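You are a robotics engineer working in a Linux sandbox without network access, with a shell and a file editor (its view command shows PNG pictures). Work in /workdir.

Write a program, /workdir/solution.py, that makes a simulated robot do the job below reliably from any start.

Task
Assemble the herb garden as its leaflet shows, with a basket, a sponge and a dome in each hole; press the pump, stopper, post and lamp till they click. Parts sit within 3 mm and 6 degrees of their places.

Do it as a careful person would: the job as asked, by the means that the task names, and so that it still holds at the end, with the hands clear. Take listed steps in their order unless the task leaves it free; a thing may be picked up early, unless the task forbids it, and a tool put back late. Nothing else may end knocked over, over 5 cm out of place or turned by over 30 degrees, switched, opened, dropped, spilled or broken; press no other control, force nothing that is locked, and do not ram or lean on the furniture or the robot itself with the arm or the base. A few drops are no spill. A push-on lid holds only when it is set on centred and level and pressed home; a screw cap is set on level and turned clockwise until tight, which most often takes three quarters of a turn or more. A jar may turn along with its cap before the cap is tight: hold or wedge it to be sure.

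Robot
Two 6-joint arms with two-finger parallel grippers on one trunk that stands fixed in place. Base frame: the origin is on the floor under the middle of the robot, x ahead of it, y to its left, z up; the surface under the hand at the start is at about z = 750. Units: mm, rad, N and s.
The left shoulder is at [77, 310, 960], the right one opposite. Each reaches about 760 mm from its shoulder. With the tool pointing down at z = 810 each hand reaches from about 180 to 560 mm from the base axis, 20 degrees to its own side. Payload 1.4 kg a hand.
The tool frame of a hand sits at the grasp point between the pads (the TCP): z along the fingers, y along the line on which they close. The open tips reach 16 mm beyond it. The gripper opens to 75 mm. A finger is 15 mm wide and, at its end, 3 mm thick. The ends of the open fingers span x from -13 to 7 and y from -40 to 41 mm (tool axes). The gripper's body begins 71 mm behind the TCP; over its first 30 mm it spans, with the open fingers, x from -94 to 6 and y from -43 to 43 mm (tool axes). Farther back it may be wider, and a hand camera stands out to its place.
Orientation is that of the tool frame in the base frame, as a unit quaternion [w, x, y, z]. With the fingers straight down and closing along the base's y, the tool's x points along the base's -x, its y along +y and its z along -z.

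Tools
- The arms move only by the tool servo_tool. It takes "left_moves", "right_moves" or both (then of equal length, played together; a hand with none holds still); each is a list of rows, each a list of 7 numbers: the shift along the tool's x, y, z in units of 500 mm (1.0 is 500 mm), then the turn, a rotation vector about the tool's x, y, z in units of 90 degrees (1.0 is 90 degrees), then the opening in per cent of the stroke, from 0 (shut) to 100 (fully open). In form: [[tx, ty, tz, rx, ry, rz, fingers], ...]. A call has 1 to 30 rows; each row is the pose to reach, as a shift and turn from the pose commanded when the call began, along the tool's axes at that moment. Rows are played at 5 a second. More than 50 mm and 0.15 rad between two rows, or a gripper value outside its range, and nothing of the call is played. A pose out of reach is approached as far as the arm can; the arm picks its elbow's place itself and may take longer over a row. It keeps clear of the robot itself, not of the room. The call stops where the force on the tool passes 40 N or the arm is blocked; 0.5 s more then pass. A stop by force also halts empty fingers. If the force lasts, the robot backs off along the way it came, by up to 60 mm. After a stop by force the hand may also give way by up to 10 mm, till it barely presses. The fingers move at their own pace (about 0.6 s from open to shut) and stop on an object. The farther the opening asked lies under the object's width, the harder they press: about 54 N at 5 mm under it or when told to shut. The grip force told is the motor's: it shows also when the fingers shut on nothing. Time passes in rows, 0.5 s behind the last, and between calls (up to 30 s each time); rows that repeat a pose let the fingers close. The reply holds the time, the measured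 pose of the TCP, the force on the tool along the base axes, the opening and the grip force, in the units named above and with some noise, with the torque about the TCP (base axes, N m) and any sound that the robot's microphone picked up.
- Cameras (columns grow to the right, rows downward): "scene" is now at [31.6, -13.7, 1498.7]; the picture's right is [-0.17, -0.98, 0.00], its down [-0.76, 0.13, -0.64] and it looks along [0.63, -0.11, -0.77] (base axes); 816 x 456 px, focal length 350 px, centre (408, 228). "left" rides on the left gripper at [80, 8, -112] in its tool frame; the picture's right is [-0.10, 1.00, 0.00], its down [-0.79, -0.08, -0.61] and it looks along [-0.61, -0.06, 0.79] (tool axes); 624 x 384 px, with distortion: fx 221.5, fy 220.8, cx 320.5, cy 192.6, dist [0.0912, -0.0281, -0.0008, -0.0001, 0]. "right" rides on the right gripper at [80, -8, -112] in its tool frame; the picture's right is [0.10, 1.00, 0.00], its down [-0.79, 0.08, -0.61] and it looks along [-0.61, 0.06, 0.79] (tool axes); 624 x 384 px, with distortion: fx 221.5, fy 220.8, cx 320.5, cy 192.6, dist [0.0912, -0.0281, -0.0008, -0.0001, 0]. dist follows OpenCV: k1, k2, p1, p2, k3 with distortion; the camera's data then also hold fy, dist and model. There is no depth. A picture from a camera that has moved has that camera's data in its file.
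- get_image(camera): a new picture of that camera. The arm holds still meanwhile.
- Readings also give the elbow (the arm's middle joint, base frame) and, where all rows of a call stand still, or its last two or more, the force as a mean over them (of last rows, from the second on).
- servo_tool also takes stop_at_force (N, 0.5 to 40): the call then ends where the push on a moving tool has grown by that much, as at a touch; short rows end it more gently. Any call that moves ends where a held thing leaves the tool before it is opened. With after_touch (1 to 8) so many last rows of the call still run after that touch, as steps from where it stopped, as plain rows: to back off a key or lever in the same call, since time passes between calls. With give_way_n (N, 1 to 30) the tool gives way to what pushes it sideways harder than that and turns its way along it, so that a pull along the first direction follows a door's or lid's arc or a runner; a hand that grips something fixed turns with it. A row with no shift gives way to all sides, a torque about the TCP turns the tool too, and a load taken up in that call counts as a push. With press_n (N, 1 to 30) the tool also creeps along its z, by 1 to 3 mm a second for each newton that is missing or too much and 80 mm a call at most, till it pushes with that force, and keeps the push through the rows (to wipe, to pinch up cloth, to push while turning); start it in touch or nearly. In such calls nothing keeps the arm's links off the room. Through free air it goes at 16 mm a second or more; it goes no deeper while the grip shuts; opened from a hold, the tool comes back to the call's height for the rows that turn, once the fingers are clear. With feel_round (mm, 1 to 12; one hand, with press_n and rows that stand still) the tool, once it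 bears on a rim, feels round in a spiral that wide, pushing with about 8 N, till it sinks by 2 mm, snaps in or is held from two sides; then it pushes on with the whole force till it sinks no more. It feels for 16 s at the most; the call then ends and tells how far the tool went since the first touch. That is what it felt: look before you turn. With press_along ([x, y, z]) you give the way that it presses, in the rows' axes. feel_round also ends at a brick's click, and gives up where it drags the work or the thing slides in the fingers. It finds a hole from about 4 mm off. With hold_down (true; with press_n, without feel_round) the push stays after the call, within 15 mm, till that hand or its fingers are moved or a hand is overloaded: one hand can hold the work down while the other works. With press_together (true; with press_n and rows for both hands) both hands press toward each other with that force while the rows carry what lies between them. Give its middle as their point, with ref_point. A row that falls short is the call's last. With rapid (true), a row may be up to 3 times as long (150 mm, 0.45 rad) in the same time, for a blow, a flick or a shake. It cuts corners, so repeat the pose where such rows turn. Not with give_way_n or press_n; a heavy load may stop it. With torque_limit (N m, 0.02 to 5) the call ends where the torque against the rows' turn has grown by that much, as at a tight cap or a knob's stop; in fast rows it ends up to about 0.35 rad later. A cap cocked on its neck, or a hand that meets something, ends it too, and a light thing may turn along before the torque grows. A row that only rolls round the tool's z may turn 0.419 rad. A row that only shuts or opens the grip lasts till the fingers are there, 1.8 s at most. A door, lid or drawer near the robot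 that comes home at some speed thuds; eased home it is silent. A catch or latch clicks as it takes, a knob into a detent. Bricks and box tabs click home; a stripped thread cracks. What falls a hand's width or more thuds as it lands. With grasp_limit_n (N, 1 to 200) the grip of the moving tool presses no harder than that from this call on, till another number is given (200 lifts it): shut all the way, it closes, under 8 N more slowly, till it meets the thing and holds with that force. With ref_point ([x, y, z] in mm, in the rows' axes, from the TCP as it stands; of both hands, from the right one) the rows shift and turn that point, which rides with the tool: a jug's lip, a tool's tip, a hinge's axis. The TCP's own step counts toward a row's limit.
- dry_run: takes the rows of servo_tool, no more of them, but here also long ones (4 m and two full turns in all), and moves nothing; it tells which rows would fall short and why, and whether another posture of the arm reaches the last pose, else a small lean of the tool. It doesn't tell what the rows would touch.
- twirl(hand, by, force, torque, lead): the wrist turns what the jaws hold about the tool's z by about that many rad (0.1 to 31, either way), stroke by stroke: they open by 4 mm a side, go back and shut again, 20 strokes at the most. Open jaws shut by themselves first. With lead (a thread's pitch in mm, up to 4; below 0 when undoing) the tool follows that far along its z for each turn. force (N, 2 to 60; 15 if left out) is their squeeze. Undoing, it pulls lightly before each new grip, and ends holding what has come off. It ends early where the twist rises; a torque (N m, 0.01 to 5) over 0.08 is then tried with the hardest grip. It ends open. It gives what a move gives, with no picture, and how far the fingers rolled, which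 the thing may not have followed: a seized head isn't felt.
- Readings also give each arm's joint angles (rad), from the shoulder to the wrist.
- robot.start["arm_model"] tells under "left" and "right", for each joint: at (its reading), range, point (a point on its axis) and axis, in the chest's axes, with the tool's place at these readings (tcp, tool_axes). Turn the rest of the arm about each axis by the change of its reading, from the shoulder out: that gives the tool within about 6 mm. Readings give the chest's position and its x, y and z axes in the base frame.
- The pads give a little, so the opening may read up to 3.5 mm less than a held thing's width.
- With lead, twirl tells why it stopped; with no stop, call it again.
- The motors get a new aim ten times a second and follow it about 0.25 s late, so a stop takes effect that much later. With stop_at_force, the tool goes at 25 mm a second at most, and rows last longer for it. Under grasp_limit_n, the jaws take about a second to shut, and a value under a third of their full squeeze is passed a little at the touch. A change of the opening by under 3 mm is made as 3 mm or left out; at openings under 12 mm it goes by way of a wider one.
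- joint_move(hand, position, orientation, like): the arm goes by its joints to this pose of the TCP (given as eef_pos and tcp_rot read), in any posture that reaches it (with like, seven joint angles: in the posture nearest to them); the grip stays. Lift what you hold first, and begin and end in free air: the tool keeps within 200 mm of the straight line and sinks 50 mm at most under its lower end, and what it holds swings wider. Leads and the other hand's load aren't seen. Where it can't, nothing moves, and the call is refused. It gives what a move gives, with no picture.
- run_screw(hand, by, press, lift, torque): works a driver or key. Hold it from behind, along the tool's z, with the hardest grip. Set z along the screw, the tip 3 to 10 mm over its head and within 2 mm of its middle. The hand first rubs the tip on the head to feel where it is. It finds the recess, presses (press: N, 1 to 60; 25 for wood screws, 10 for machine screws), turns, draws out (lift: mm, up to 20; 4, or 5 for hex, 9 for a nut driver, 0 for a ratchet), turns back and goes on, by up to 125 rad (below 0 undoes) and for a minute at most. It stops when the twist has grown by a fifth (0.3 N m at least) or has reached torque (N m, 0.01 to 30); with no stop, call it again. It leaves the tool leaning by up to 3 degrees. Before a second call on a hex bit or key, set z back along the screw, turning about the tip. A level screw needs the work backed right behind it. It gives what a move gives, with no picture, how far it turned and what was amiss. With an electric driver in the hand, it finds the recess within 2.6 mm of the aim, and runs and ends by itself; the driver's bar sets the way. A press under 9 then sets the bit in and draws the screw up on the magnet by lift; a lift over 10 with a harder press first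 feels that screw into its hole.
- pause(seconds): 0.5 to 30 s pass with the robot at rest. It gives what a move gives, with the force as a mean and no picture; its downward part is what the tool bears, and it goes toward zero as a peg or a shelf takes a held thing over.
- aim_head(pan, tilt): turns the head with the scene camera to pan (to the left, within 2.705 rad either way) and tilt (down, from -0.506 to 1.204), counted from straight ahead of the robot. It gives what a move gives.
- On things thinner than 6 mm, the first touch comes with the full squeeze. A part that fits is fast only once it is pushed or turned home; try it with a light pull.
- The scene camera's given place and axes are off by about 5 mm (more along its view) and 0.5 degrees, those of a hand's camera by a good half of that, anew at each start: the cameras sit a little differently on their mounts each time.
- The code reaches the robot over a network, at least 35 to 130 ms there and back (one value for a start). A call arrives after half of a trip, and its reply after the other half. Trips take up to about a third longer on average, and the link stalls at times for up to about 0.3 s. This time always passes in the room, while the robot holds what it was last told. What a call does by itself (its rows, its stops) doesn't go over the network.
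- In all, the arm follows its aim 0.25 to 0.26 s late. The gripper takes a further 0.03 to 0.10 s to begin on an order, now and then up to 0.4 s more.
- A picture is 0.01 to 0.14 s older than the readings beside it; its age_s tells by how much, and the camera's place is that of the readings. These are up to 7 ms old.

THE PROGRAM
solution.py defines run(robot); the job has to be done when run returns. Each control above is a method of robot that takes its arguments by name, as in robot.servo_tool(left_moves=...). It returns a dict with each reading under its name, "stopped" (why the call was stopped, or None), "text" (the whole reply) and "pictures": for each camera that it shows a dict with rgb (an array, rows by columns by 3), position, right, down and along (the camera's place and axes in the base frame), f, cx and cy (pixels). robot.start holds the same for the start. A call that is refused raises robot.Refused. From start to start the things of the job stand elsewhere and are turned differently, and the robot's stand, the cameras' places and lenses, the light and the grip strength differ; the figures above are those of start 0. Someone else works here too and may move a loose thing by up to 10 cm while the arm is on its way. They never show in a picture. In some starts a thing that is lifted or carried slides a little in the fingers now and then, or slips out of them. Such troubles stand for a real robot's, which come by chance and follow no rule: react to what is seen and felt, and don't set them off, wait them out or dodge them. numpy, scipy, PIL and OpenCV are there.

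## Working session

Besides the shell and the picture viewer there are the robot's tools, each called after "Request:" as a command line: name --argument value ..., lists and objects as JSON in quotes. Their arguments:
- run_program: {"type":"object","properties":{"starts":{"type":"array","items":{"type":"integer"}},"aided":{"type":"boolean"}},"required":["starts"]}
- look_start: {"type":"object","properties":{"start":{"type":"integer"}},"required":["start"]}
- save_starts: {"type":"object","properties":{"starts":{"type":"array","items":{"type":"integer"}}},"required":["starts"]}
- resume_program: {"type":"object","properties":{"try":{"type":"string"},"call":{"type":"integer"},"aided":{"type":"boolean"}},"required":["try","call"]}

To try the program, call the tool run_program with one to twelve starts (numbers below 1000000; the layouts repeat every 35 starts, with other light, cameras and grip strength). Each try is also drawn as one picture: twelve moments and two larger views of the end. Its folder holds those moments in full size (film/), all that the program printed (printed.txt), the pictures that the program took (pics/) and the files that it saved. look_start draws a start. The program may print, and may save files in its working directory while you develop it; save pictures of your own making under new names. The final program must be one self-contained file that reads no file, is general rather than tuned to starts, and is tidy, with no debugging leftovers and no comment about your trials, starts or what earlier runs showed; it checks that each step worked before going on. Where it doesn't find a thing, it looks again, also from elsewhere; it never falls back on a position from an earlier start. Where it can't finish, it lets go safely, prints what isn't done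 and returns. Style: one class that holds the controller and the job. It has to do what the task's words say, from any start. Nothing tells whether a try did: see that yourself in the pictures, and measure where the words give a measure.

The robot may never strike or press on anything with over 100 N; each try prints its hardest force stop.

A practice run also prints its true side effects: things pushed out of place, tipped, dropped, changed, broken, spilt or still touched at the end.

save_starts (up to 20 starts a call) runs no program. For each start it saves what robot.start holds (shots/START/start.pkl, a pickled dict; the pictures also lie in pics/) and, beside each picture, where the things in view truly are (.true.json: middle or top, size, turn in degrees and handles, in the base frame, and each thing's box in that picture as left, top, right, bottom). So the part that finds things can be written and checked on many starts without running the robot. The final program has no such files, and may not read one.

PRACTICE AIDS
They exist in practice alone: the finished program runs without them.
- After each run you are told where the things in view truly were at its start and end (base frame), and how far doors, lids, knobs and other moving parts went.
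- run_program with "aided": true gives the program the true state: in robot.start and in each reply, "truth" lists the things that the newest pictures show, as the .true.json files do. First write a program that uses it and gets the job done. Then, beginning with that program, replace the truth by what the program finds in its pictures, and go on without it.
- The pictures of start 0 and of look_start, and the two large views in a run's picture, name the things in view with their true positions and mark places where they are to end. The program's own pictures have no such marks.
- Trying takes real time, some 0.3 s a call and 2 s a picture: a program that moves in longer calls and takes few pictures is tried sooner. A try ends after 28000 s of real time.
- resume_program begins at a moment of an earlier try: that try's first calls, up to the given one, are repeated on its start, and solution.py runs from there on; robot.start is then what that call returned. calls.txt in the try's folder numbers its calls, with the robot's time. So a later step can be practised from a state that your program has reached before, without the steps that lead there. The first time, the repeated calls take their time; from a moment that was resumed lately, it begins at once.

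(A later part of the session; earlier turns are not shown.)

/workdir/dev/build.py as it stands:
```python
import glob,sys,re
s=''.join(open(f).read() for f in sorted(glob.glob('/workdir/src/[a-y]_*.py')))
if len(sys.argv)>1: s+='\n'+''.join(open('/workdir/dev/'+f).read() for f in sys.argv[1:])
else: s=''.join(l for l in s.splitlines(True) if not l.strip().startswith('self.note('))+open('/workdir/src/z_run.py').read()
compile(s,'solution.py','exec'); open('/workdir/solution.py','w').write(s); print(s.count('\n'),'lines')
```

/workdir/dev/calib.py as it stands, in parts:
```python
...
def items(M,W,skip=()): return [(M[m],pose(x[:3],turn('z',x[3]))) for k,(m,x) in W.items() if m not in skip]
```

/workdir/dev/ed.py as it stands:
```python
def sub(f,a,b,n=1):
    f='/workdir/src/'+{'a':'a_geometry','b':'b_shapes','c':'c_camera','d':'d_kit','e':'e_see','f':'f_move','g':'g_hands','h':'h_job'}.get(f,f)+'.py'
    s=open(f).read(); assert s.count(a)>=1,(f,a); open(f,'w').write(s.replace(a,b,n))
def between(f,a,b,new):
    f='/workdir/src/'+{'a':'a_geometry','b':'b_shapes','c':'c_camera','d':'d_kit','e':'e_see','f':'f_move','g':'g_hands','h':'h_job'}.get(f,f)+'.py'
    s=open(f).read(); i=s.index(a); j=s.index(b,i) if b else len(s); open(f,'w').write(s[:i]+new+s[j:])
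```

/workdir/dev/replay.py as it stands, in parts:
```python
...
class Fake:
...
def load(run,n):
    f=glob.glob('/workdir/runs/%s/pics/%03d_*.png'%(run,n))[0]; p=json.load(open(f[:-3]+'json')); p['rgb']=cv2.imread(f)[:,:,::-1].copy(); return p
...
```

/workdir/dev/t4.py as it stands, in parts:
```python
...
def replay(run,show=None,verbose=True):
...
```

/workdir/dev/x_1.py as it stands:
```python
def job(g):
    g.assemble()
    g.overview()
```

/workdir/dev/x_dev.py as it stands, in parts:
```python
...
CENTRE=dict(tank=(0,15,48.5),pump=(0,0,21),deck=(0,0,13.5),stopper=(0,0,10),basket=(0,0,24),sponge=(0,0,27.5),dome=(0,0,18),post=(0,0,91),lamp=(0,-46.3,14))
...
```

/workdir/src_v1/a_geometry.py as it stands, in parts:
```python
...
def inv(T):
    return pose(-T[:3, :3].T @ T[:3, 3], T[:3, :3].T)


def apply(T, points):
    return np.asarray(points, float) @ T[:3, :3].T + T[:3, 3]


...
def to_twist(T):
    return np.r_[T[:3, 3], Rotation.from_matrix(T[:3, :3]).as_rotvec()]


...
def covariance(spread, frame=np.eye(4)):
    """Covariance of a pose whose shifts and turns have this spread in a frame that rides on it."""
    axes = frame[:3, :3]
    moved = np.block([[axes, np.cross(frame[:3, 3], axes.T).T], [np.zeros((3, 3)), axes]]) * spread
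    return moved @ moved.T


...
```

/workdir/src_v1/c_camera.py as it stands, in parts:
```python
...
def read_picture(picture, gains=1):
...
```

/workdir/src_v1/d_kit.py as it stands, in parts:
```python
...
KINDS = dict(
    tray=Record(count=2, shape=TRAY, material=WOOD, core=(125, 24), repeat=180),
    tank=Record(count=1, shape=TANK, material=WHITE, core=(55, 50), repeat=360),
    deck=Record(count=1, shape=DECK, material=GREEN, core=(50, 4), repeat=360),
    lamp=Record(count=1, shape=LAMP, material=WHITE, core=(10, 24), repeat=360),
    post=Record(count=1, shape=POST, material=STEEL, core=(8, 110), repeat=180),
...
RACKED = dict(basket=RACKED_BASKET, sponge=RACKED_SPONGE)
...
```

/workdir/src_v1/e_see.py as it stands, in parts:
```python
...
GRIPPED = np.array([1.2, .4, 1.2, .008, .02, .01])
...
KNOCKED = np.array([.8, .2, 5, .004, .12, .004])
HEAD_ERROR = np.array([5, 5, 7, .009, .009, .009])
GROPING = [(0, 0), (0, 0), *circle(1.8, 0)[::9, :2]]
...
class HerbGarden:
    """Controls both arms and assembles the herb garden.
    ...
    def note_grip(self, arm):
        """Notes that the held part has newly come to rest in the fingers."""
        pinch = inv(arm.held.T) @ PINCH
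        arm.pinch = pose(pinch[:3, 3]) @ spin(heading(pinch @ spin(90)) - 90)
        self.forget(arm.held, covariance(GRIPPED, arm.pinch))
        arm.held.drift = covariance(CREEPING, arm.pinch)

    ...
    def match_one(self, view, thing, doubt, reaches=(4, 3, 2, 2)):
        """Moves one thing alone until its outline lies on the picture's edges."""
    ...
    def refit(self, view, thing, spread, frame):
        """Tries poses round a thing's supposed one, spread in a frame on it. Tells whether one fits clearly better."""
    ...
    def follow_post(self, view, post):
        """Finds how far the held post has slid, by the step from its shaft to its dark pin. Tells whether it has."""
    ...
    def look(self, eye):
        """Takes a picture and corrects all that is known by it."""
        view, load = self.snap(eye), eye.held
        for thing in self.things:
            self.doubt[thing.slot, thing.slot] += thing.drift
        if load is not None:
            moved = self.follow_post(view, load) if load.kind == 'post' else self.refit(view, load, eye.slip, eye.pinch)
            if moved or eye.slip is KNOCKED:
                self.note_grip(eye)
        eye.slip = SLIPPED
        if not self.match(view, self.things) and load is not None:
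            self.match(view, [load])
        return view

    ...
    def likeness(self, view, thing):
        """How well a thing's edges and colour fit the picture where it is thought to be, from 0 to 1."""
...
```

```bash
cd /workdir/dev; python3 - <<'EOF'
import cv2,numpy as np
fs=['/tmp/rp/v168.jpg','/tmp/rp/v173.jpg','/tmp/rp/v180.jpg','/tmp/rp/v192.jpg']+['/workdir/runs/026_start204/v%d.jpg'%n for n in (149,153,166,171)]
t=[]
for f in fs:
    im=cv2.imread(f)[150:430,530:760]; im=cv2.resize(im,None,fx=1.45,fy=1.45,interpolation=cv2.INTER_CUBIC); im=(255*(im/255.)**.7).astype(np.uint8); cv2.putText(im,f[-7:-4],(4,20),0,.7,(0,255,255),2); t.append(im)
cv2.imwrite('m.png',np.vstack([np.hstack(t[:4]),np.hstack(t[4:])]))
EOF
```

```text
(no output)
```

View /workdir/dev/m.png

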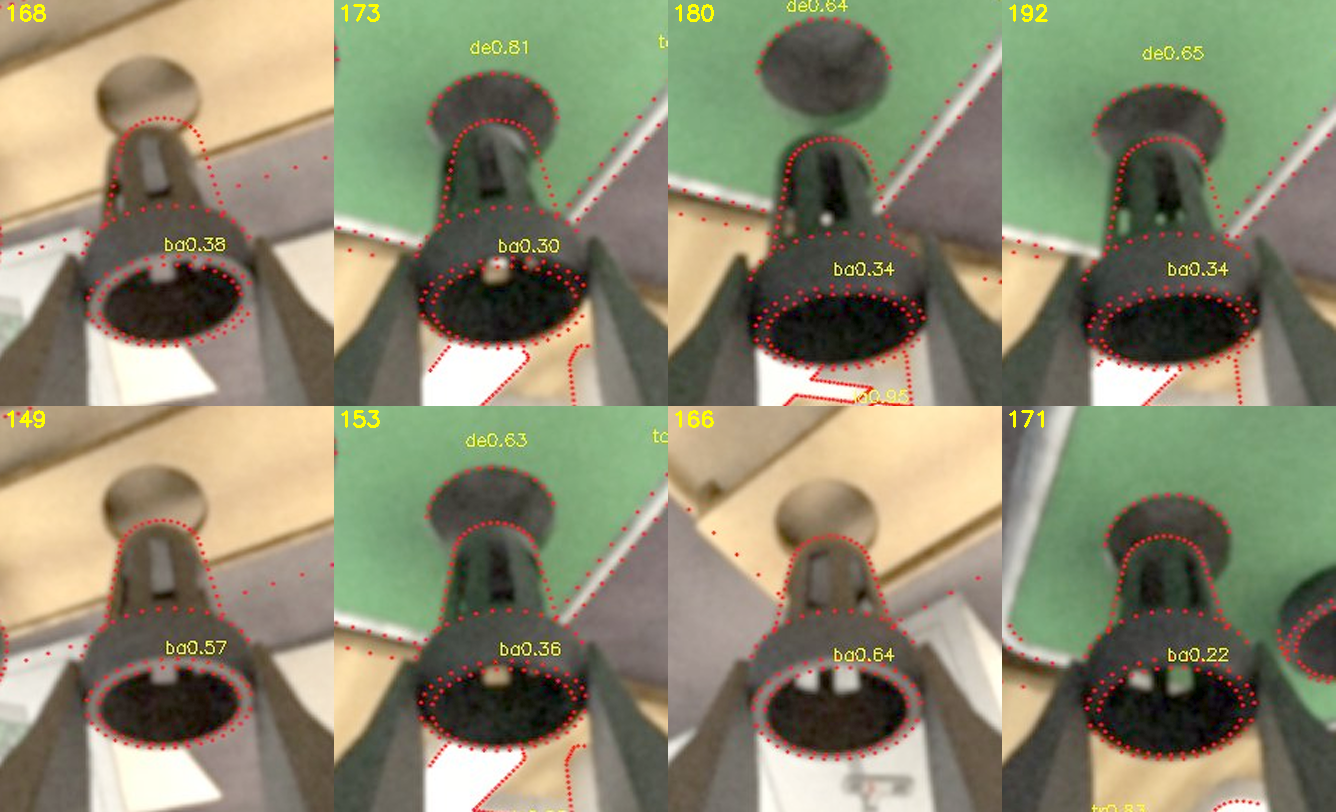

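```bash
cd /workdir/dev; cat > roll.py <<'EOF'
import sys
from multiprocessing import Pool
exec(open('/workdir/dev/replay.py').read().split("if __name__")[0])
def one(d):
    out=[]
    try: start,log=pickle.load(open(d+'/log.pkl','rb')); looks=pickle.load(open(d+'/looks.pkl','rb'))
    except Exception: return out
    g=HerbGarden(Fake(start)); seen=set()
    for L in looks:
        for t in L.things:
            if t.held and t.kind in RACKED and t.i not in seen:
                seen.add(t.i); p=dict(log[L.n-1][2]['pictures'][L.eye]); p['rgb']=cv2.imdecode(p['rgb'],1)
                v=read_picture(p,L.gains); arm=g.left if L.eye=='left' else g.right; arm.mount=L.mount; v.eye=arm; v.T=L.T
                th=g.kit[t.i]; th.shape=KINDS[t.kind].shape; th.T=L.mount@t.T; th.holder=arm; arm.held=th; g.reading={**g.reading,arm.name+'_opening':L.opening}
                g.note_grip(arm); b=th.T; l0=g.likeness(v,th)
                sp=GRIPPED.copy(); sp[3]=.05; g.match_one(v,th,covariance(sp,arm.pinch),(7,5,4,3,3,2,2))
                x=to_twist(inv(b@arm.pinch)@th.T@arm.pinch)
                tr=[k for k in log[L.n-1][2].get('truth') or [] if t.kind in k['name']]; c=apply(L.T@t.T,CENTRE[t.kind])
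                tilt=min(tr,key=lambda k:np.linalg.norm(c-k['centre']))['tilt'] if tr else -1
                out.append((d[-12:],L.n,t.kind,l0,g.likeness(v,th),*x[:3],*np.degrees(x[3:5]),tilt))
                th.T=th.holder=arm.held=None
    return out
if __name__=='__main__':
    R=sum(Pool(6).map(one,sorted(glob.glob('/workdir/runs/02[1-6]_start*'))),[])
    for k in RACKED:
        r=[x for x in R if x[2]==k]; a=np.array([x[3:] for x in r],float); print(k,len(r),'roll pct',np.percentile(a[:,5],(1,10,50,90,99)),'like',a[:,:2].mean(0)*100)
        for x in sorted(r,key=lambda x:-abs(x[8]))[:7]: print('  ',x[0],x[1],'%.2f->%.2f'%x[3:5],np.array(x[5:10]),'true tilt',x[10])
EOF
nproc; time python3 roll.py 2>&1 | tail -20
```

```text
2
basket 194 roll pct [-2.3 -0.6  0.   0.5  0.9] like [55.8 56.3]
   021_start129 182 0.50->0.64 [ 0.3  0.   0.1 -4.2  0.1] true tilt 5
   023_start133 231 0.54->0.59 [ 0.4  0.2  0.3 -2.8  0.3] true tilt 3
   023_start152 125 0.52->0.62 [ 0.   0.1  0.1 -2.3 -0.1] true tilt 2
   021_start137 163 0.49->0.51 [ 0.2 -0.1 -0.1 -1.9  0.5] true tilt 2
   021_start136 228 0.61->0.61 [ 0.1  0.1 -0.1 -1.8  0. ] true tilt 2
   022_start143 139 0.51->0.54 [ 0.1  0.2  0.1 -1.8  0.1] true tilt 3
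   021_start131 119 0.45->0.46 [ 0.   0.1 -0.1 -1.7 -0.2] true tilt 3
sponge 191 roll pct [-1.8 -0.7 -0.1  0.4  1.7] like [64.2 64.7]
   021_start136 296 0.56->0.61 [-0.1  0.1  0.1 -2.3  0.2] true tilt 4
   024_start149 196 0.65->0.72 [ 0.2 -0.1 -0.1  2.   0. ] true tilt 2
   021_start133 232 0.57->0.62 [ 0.5 -0.  -0.2 -1.8  0. ] true tilt 2
   026_start208 191 0.51->0.54 [ 0.3 -0.1 -0.1 -1.8  0.1] true tilt 2
   023_start150 264 0.59->0.63 [ 0.4 -0.  -0.1 -1.8  0.1] true tilt 3
   021_start133 273 0.56->0.56 [ 0.2  0.2 -0.1  1.8 -0.1] true tilt 1
   023_start133 320 0.56->0.61 [-0.6  0.1  0.2  1.7  0.8] true tilt 2
real	0m19.713s
user	0m33.580s
sys	0m3.554s
```

```bash
cd /workdir/dev; cat > e.py <<'EOF'
from ed import *
sub('e',"HEAD_ERROR =","ROLLED = np.array([0, 0, 0, .05, 0, 0])  # more for a racked part, which may tip as the fingers shut\nHEAD_ERROR =")
sub('e',"covariance(GRIPPED, arm.pinch))","covariance(GRIPPED + ROLLED * (arm.held.kind in RACKED), arm.pinch))")
sub('e',"""            moved = self.follow_post(view, load) if load.kind == 'post' else self.refit(view, load, eye.slip, eye.pinch)
""","""            slip = eye.slip + ROLLED * (load.kind in RACKED)
            moved = self.follow_post(view, load) if load.kind == 'post' else self.refit(view, load, slip, eye.pinch)
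""")
EOF
python3 e.py; python3 replay.py 2>&1 | cut -c1-170 | head -16; python3 - <<'EOF'
import cv2,numpy as np
fs=['/tmp/rp/v168.jpg','/tmp/rp/v173.jpg','/tmp/rp/v180.jpg','/tmp/rp/v192.jpg']
t=[]
for f in fs:
    im=cv2.imread(f)[150:430,530:760]; im=cv2.resize(im,None,fx=1.3,fy=1.3,interpolation=cv2.INTER_CUBIC); im=(255*(im/255.)**.7).astype(np.uint8); cv2.putText(im,f[-7:-4],(4,20),0,.7,(0,255,255),2); t.append(im)
cv2.imwrite('m.png',np.hstack(t))
EOF
cd ../runs; for r in 025_start208 026_start208; do awk '{printf "%s", substr($4,1,1)=="g" ? "|"$1" " : "s"}' $r/calls.txt; echo; echo; done; grep -E "PLAN|HEARD" 026_start208/dev.txt | awk '{printf "%s:%s ", $1, $3}'
```

```text
161  look l  [ -0.0  -0.1   0.6 |  0.1  0.1  0.0]  ta96 de76 st93 ba83 ba80
161 PLAN basket left at [452.3 183.1 774. ] to [ 302.  -130.5  787.3] yaw -17 -> -60 tilt 24 24 aside 0 0.5s
163  look l  [ -0.9  -0.4   0.6 | -0.4 -0.2 -0.3]  tr11 po43
168 REFIT basket 0.22 -> 0.49 [  0.4   0.2   3.2 | -4.2 -0.3 -0.3]
168  look l  [ -0.2  -0.9  -0.8 | -0.1  0.1 -0.1] held [ -0.2   0.2   0.4 |  1.2 -0.6 -0.6] 0.58 w[ 0.1 -2.1 -1.1] tr10 ba57
    miss [146.6 313.5 -20.1 | -4.3  3.5 43.3] tank [274.  -63.5]
170  look l  [  1.1   3.6  -2.5 |  0.7  0.2 -0.1] held [ -0.2   0.1  -0.3 | -0.3 -0.2  0.1] 0.39 w[ 0.9  5.1 -3.7] ta70 de64 po40 ba39
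    miss [ -3.2   4.4  12.3 | -2.3  4.5 -0.3] tank [273.9 -63.5]
173  look l  [ -0.0   0.0   0.1 |  0.1  0.0 -0.0] held [  0.0   0.0  -0.2 | -0.1  0.1  0.0] 0.39 w[-0.   0.4  0.1] ta67 de81 po32 ba39
    miss [ -3.7  -0.6   0.4 | -2.7  4.2 -0.0] tank [274.  -63.6]
180 REFIT basket 0.21 -> 0.47 [  0.7  -0.2   5.6 |  1.0  2.5  0.0]
180  look l  [ -0.9  -0.3  -0.8 |  0.0  0.0 -0.0] held [  0.1  -0.1  -0.2 | -0.1  0.0  0.0] 0.49 w[-1.  -0.1 -0.7] ta68 de63 po35 ba49
    miss [  0.1  -5.9  14.3 | -1.8  3.5 -0.5] tank [274.  -63.5]
182  look l  [  0.2  -0.2   0.1 | -0.0 -0.1  0.0] held [  0.1  -0.0  -0.1 | -0.1  0.0  0.1] 0.43 w[ 0.3 -0.1  0.4] ta69 de61 po28 ba42
    miss [ -3.0   0.5  12.2 | -0.9  3.5 -0.2] tank [274.  -63.5]
189  look l  [  0.3   0.5   0.4 |  0.0 -0.0  0.0] held [  0.1  -0.0  -0.1 | -0.0 -0.1  0.0] 0.36 w[0.3 0.7 0.4] ta66 de65 po24 ba36
ss|3 s|5 sss|9 s|11 ss|14 ss|17 sssssssss|27 s|29 sss|33 s|35 ssss|40 ssss|45 s|47 ssssssssss|58 s|60 ssss|65 s|67 sss|71 ssss|76 s|78 ssss|83 s|85 s|87 sss|91 s|93 s|95 ssss|100 s|102 sssssssss|112 ssss|117 s|119 ss|122 sssss|128 s|130 ssss|135 s|137 s|139 sssss|145 ss|148 s|150 ssss|155 s|157 ss|160 sssss|166 s|168 ssss|173 s|175 sssss|181 s|183 sssss|189 s|191 sss|195 s|197 s|199 sssss|205 s|207 sss|211 s|213 s|215 sssss|221 sss|225 ssss|230 s|232 sss|236 sssss|242 s|244 ssss|249 s|251 ss|254 sssss|260 s|262 ssss|267 s|269 s|271 ssss|276 s|278 sss|282 s|284 s|286 sssss|292 s|294 sss|298 s|300 ss|303 sssss|309 ss|312 ssss|317 s|319 ss|322 ss|325 sss|329 s|331 sssssss|339 s|341 s|343 ssss|348 ss|351 |352 |353 ssss|358 |359 |360 sss|364 |365 |366 ssssssssssssss|381 s|383 s|385 ssss|390 ss|393 |394 |395 sss|399 |400 |401 sssssssssssss|415 

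ss|3 s|5 sss|9 s|11 ss|14 ssssssss|23 s|25 sss|29 s|31 ss|34 ss|37 ssss|42 s|44 ssssssssss|55 sss|59 s|61 sss|65 ssss|70 s|72 ssss|77 s|79 s|81 ssss|86 s|88 sssssssss|98 ssss|103 s|105 ss|108 sssss|114 s|116 sss|120 ss|123 s|125 sssss|131 ss|134 s|136 ssss|141 s|143 ss|146 sssss|152 s|154 ssss|159 s|161 s|163 sssss|169 s|171 sss|175 s|177 s|179 sssss|185 s|187 sss|191 s|193 sss|197 sssss|203 ss|206 s|208 ssss|213 s|215 s|217 sssss|223 s|225 ssss|230 ss|233 s|235 sssss|241 ss|244 ssss|249 s|251 ssss|256 ssss|261 s|263 ssss|268 s|270 s|272 ssss|277 s|279 ssss|284 s|286 ss|289 ssssss|296 ss|299 sss|303 s|305 sssss|311 s|313 ss|316 sssss|322 ss|325 ss|328 s|330 ssssss|337 s|339 s|341 ssss|346 ss|349 |350 |351 sssss|357 |358 |359 sssss|365 |366 |367 ssssssssssssss|382 s|384 s|386 ssss|391 ss|394 |395 |396 s|398 |399 |400 sssss|406 |407 |408 sssssssssssss|422 |423 

23:pump 51:'snap' 53:deck 70:stopper 94:'snap' 96:basket 114:basket 131:basket 152:basket 169:sponge 185:sponge 206:sponge 223:sponge 241:dome 261:dome 277:dome 296:dome 339:post 375:'snap' 382:lamp 415:'snap' 
```

View /workdir/dev/m.png

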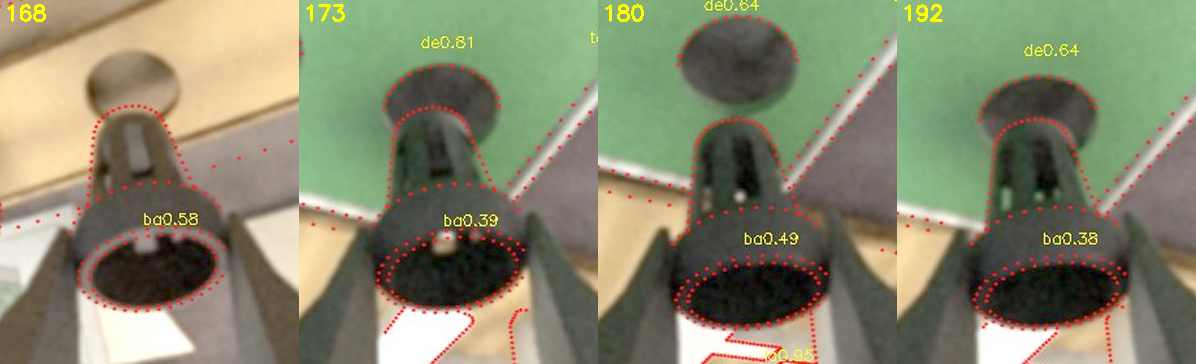

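```bash
cd /workdir/runs; for r in 025_start208:48:58 025_start208:103:112 025_start208:367:381 025_start208:402:415 026_start208:45:55 026_start208:89:98 026_start208:368:382 026_start208:409:422; do IFS=: read d a b <<<$r; awk -v a=$a -v b=$b -v d=$d 'BEGIN{printf "%s ",d} $1>=a&&$1<=b{printf "%s:%.1f ",$1,$2-p} {p=$2} END{print ""}' $d/calls.txt; done; grep -E "press|eased" 026_start208/dev.txt | sed 's/  */ /g' | cut -c1-110
```

```text
025_start208 48:3.8 49:1.1 50:1.2 51:1.2 52:1.2 53:1.2 54:1.2 55:1.8 56:1.4 57:5.5 58:0.0 
025_start208 103:3.6 104:1.0 105:1.1 106:1.2 107:1.2 108:1.2 109:1.6 110:1.4 111:5.1 112:0.0 
025_start208 367:1.8 368:0.9 369:1.6 370:1.8 371:1.6 372:1.6 373:1.6 374:1.6 375:4.5 376:1.2 377:1.2 378:2.6 379:5.6 380:4.1 381:0.1 
025_start208 402:2.0 403:1.0 404:1.4 405:1.7 406:1.6 407:1.4 408:1.4 409:3.9 410:1.2 411:1.1 412:1.9 413:5.5 414:4.0 415:0.1 
026_start208 45:3.8 46:1.2 47:1.2 48:1.1 49:1.2 50:1.2 51:1.2 52:1.8 53:1.4 54:5.3 55:0.1 
026_start208 89:3.7 90:1.2 91:1.2 92:1.2 93:1.1 94:1.2 95:1.6 96:1.4 97:5.1 98:0.1 
026_start208 368:1.8 369:1.0 370:1.4 371:1.8 372:1.6 373:1.6 374:1.5 375:1.6 376:4.6 377:1.2 378:1.2 379:2.6 380:5.6 381:4.1 382:0.1 
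026_start208 409:2.1 410:1.0 411:1.4 412:1.8 413:1.6 414:1.6 415:1.6 416:3.8 417:1.1 418:1.2 419:1.8 420:5.6 421:4.0 422:0.1 
 47 press 4 r [ -0.4 -0.0 3.0 | 0.1 -0.1 0.1] F [0.3 0.1 4.7] op 16.4 
 48 press 10 r [ -0.7 0.5 2.6 | 0.2 -0.1 0.1] F [-0.6 -0.4 8.5] op 16.4 
 49 press 15 r [ -0.7 0.4 2.2 | 0.2 -0.1 0.1] F [ 1.6 0.7 13. ] op 16.4 
 50 press 19 r [ -0.7 -0.1 2.0 | 0.2 -0.1 0.0] F [-1.1 -0.2 16.8] op 16.4 
 51 press 23 r [ -0.4 -0.3 0.5 | 0.2 -0.1 0.0] F [ 0.2 0.9 21.8] op 16.2 snap 
 52 eased r [ -0.8 -0.4 2.4 | 0.1 -0.1 0.1] F [-1.8 -1.6 0.4] op 16.2 
 91 press 4 r [ 0.7 0.4 2.4 | 0.1 -0.2 -0.1] F [0.2 0.4 5.8] op 0.0 
 92 press 10 r [ 0.6 0.5 1.9 | 0.2 -0.2 -0.1] F [-1.7 -0.5 11.5] op 0.0 
 93 press 15 r [ 0.3 1.3 1.4 | 0.3 -0.1 -0.0] F [ 0.1 -0.7 16.1] op 0.0 
 94 press 19 r [ 0.1 2.1 0.5 | 0.4 -0.1 -0.0] F [-0.3 -0.6 19.3] op 0.0 snap 
 95 eased r [ 1.0 0.4 1.8 | 0.2 -0.2 -0.2] F [0.5 1.4 2.5] op 0.0 
370 press 4 r [ -1.6 -0.2 0.8 | 0.0 0.3 0.1] F [1.2 1.8 3.2] op 26.5 ERR [-1.7 -1.3 -0.7]
371 press 10 r [ -2.8 -0.4 -0.3 | -0.1 0.5 0.0] F [0.2 0.5 8.5] op 26.5 ERR [-2.5 -1.3 -1.8]
372 press 15 r [ -5.8 -0.3 -2.1 | -0.1 1.0 0.1] F [ 0. -0.2 12.4] op 26.5 ERR [-4.8 -1.3 -3.7]
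373 press 19 r [ -6.5 -0.6 -3.0 | -0.1 1.1 0.2] F [ 0.6 1. 18.1] op 26.5 ERR [-5.2 -1.5 -3.6]
374 press 23 r [-11.2 -1.7 -8.6 | -0.4 2.2 0.3] F [ 0.5 0.7 18. ] op 26.5 ERR [-8.3 -1.2 -9.2]
375 press 27 r [-12.0 -1.6 -10.5 | -0.4 2.3 0.3] F [-1.9 0.6 20.9] op 26.5 snap ERR [ -8.9 -1.1 -10.1]
376 eased r [ -0.4 -0.6 0.6 | 0.0 0.0 -0.2] F [2.6 1.8 1.4] op 26.5 ERR [-0.9 -0.7 1.1]
411 press 4 r [ -0.8 -0.6 13.0 | -0.1 -0.1 0.0] F [-1.5 -0.6 -0.8] op 31.7 
412 press 10 r [ -1.8 -1.1 7.0 | -0.3 1.1 -0.0] F [0.5 0.3 4.9] op 31.7 
413 press 15 r [ -3.4 -0.0 3.5 | -0.4 1.1 0.2] F [ 0.3 -1. 11.1] op 31.7 
414 press 19 r [ -3.6 -0.7 1.7 | -0.2 1.1 0.1] F [ 0.5 0.4 17.5] op 31.7 
415 press 23 r [ -5.6 -0.5 -5.4 | -0.5 1.8 0.3] F [ 3. 0.5 20.6] op 31.7 snap 
416 eased r [ -0.3 0.0 1.0 | -0.2 0.3 -0.0] F [-1.7 -0.5 -4.4] op 31.7 
```

```bash
cd /workdir; awk '$1>=84&&$1<=100{printf "%s:%.1f ",$1,$2-p} {p=$2} END{print ""}' runs/025_start208/calls.txt; cat > solution.py <<'EOF'
def run(robot):
    s = robot.start
    print(s.get('stopped'), s.get('heard'), s.get('text')[:900])
    for t in s.get('truth') or []:
        if 'stopper' in t['name'] or 'deck' in t['name']:
            print({k: v for k, v in t.items() if k != 'box'})
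EOF
```

```text
84:6.4 85:0.1 86:3.8 87:0.1 88:1.8 89:1.2 90:1.4 91:0.1 92:3.6 93:0.0 94:3.8 95:0.1 96:1.9 97:1.1 98:1.2 99:1.6 100:0.1 
```

Request:
resume_program --try "025_start208" --call 88 --aided true

```text
start 208: the program ran to its end; ended at 200 s after 0 calls; force stops 1, the hardest at 40 N; side effects: hg plug is still touched; picture: runs/029_start208/film.png
truly, at the start (base frame, mm): garden tank middle [489.0, -246.0, 798.0], turned -95.0 degrees; planting deck middle [348.0, -545.0, 787.0], turned -90.0 degrees; net basket middle [550.0, 171.0, 798.0], turned -90.0 degrees; seed sponge middle [478.0, 171.0, 802.0], turned -90.0 degrees; sprouting dome middle [402.0, 173.0, 792.0], turned -90.0 degrees; net basket middle [550.0, 100.0, 798.0], turned -90.0 degrees; seed sponge middle [478.0, 100.0, 802.0], turned -90.0 degrees; sprouting dome middle [402.0, 101.0, 792.0], turned -90.0 degrees; net basket middle [550.0, 29.0, 798.0], turned -90.0 degrees; seed sponge middle [478.0, 29.0, 802.0], turned -90.0 degrees; sprouting dome middle [402.0, 29.0, 792.0], turned -90.0 degrees; net basket middle [550.0, -42.0, 798.0], turned -90.0 degrees; seed sponge middle [478.0, -42.0, 802.0], turned -90.0 degrees; sprouting dome middle [402.0, -44.0, 792.0], turned -90.0 degrees; water pump middle [320.0, -5.0, 795.0], turned -90.0 degrees; filler stopper middle [320.0, 105.0, 784.0], turned -90.0 degrees
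truly, at the end (base frame, mm): garden tank middle [344.0, -217.0, 798.0], turned -91.0 degrees; planting deck middle [329.0, -218.0, 831.0], turned -90.0 degrees; net basket middle [550.0, 171.0, 798.0], turned -90.0 degrees; seed sponge middle [478.0, 171.0, 802.0], turned -90.0 degrees; sprouting dome middle [402.0, 173.0, 792.0], turned -90.0 degrees; net basket middle [550.0, 100.0, 798.0], turned -90.0 degrees; seed sponge middle [478.0, 100.0, 802.0], turned -90.0 degrees; sprouting dome middle [402.0, 101.0, 792.0], turned -90.0 degrees; net basket middle [550.0, 29.0, 798.0], turned -90.0 degrees; seed sponge middle [478.0, 29.0, 802.0], turned -90.0 degrees; sprouting dome middle [402.0, 29.0, 792.0], turned -90.0 degrees; net basket middle [550.0, -42.0, 798.0], turned -90.0 degrees; seed sponge middle [478.0, -42.0, 802.0], turned -90.0 degrees; sprouting dome middle [402.0, -44.0, 792.0], turned -90.0 degrees; water pump middle [329.0, -217.0, 777.0], turned -90.0 degrees; filler stopper middle [288.0, -217.0, 827.0], turned -30.0 degrees
stopped in row 3 (right hand): the force on the tool passed its limit at 40 N (the readings are from after the stop); the commanded pose is now the measured one None time_s: 200.4
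left_eef_pos: [153.2, 564.9, 1008.7]
left_tcp_rot: [0.073, -0.53, 0.845, 0.025]
left_force: [-0.5, -0.1, 0.1]
left_moment: [-0.02, 0.0, -0.01]
left_opening: 75.0
left_finger_force: 0.0
left_joint angles: [-1.244, 0.072, 0.0, 1.621, 1.304, 1.518, -0.12]
left_elbow: [73.1, 337.0, 1223.1]
right_eef_pos: [288.3, -214.8, 839.2]
right_tcp_rot: [0.004, -0.134, 0.991, 0.01]
right_force: [0.0, 0.6, 0.0]
right_moment: [-0.04, -0.02, 0.01]
right_opening: 23.9
right_finger_force: 56.3
right_joint angles: [0.333, 0.206, 0.0, 2.187, 0.738, 1.552, 0.065]
right_elbow: [129.9, -276.1, 1218.1]
right joints allow a turn about the tool's z of: [2.094, -2.269]
chest position: [0.1, -0.1, 960.1]
chest axes: [[1.0, 0.0, 0.0], [0.0, 1.0, 0.0], [0.0, 0.0, 1.0]]
head pan, tilt: [-0.503, 0.984]
stops so far: 1, the hardest at 40 N
stopped in row 3 (right hand): the force on the tool passed its limit 
{'name': 'planting deck', 'centre': [329.0, -218.0, 831.0], 'size': [230.0, 125.0, 27.0], 'yaw': -90.0, 'tilt': 0, 'foot_top_z': [818.0, 845.0]}
{'name': 'filler stopper', 'centre': [288.0, -217.0, 827.0], 'size': [26.0, 26.0, 20.0], 'yaw': -30.0, 'tilt': 1, 'foot_top_z': [817.0, 838.0]}
```

```bash
cd /workdir/dev
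python3 build.py x_dev.py x_1.py; cat fin3.py | head -30; cat s.py
```

```text
1709 lines
# end state against the places, from the logged truth
import pickle,glob,numpy as np,sys
for d in sorted(glob.glob('/workdir/runs/'+sys.argv[1]+'*')):
    st,log=pickle.load(open(d+'/log.pkl','rb')); tr=[c['truth'] for _,_,c in log if c.get('truth')]
    L=open(d+'/dev.txt').read(); snaps=L.count("HEARD 'snap'"); last=[l for l in L.split('\n') if ' look s' in l][-1]
    s='%s snaps %d calls %d %s '%(d.split('_')[-1],snaps,len(log),[w for w in last.split() if w[:2]=='la'])
    if tr:
        t=tr[-1]; deck=[x for x in t if 'deck' in x['name']][0]; a=np.radians(deck['yaw']); R=np.array([[np.cos(a),np.sin(a)],[-np.sin(a),np.cos(a)]])
        for k,z in (('basket',811),('sponge',818),('dome',841)):
            e=[(np.linalg.norm(np.abs(R@(np.subtract(x['centre'],deck['centre'])[:2]))-(66,29)),x['centre'][2]-z,x['tilt']) for x in t if k in x['name']]
            s+='| %s xy %.1f z %d tilt %d '%(k,*np.abs(e).max(0))
    print(s)
import sys,glob,re
pat=sys.argv[2] if len(sys.argv)>2 else r'REFIT|ASTRAY|SETBACK|STOP|NO PLAN|Traceback|Error|REACH|thud|pop'
w=int(sys.argv[3]) if len(sys.argv)>3 else 110
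for d in sorted(glob.glob('/workdir/runs/'+sys.argv[1]+'*')):
    L=[l.rstrip() for l in open(d+'/dev.txt')]; print('==',d.split('/')[-1],'snaps',sum('HEARD' in l and 'snap' in l for l in L),'hovers',sum(' hover ' in l for l in L))
    out=[re.sub(r' +',' ',l)[:w] for l in L if re.search(pat,l)]
    prev=None
    for l in out[:int(sys.argv[4]) if len(sys.argv)>4 else 30]:
        if l!=prev: print(l)
        prev=l
```

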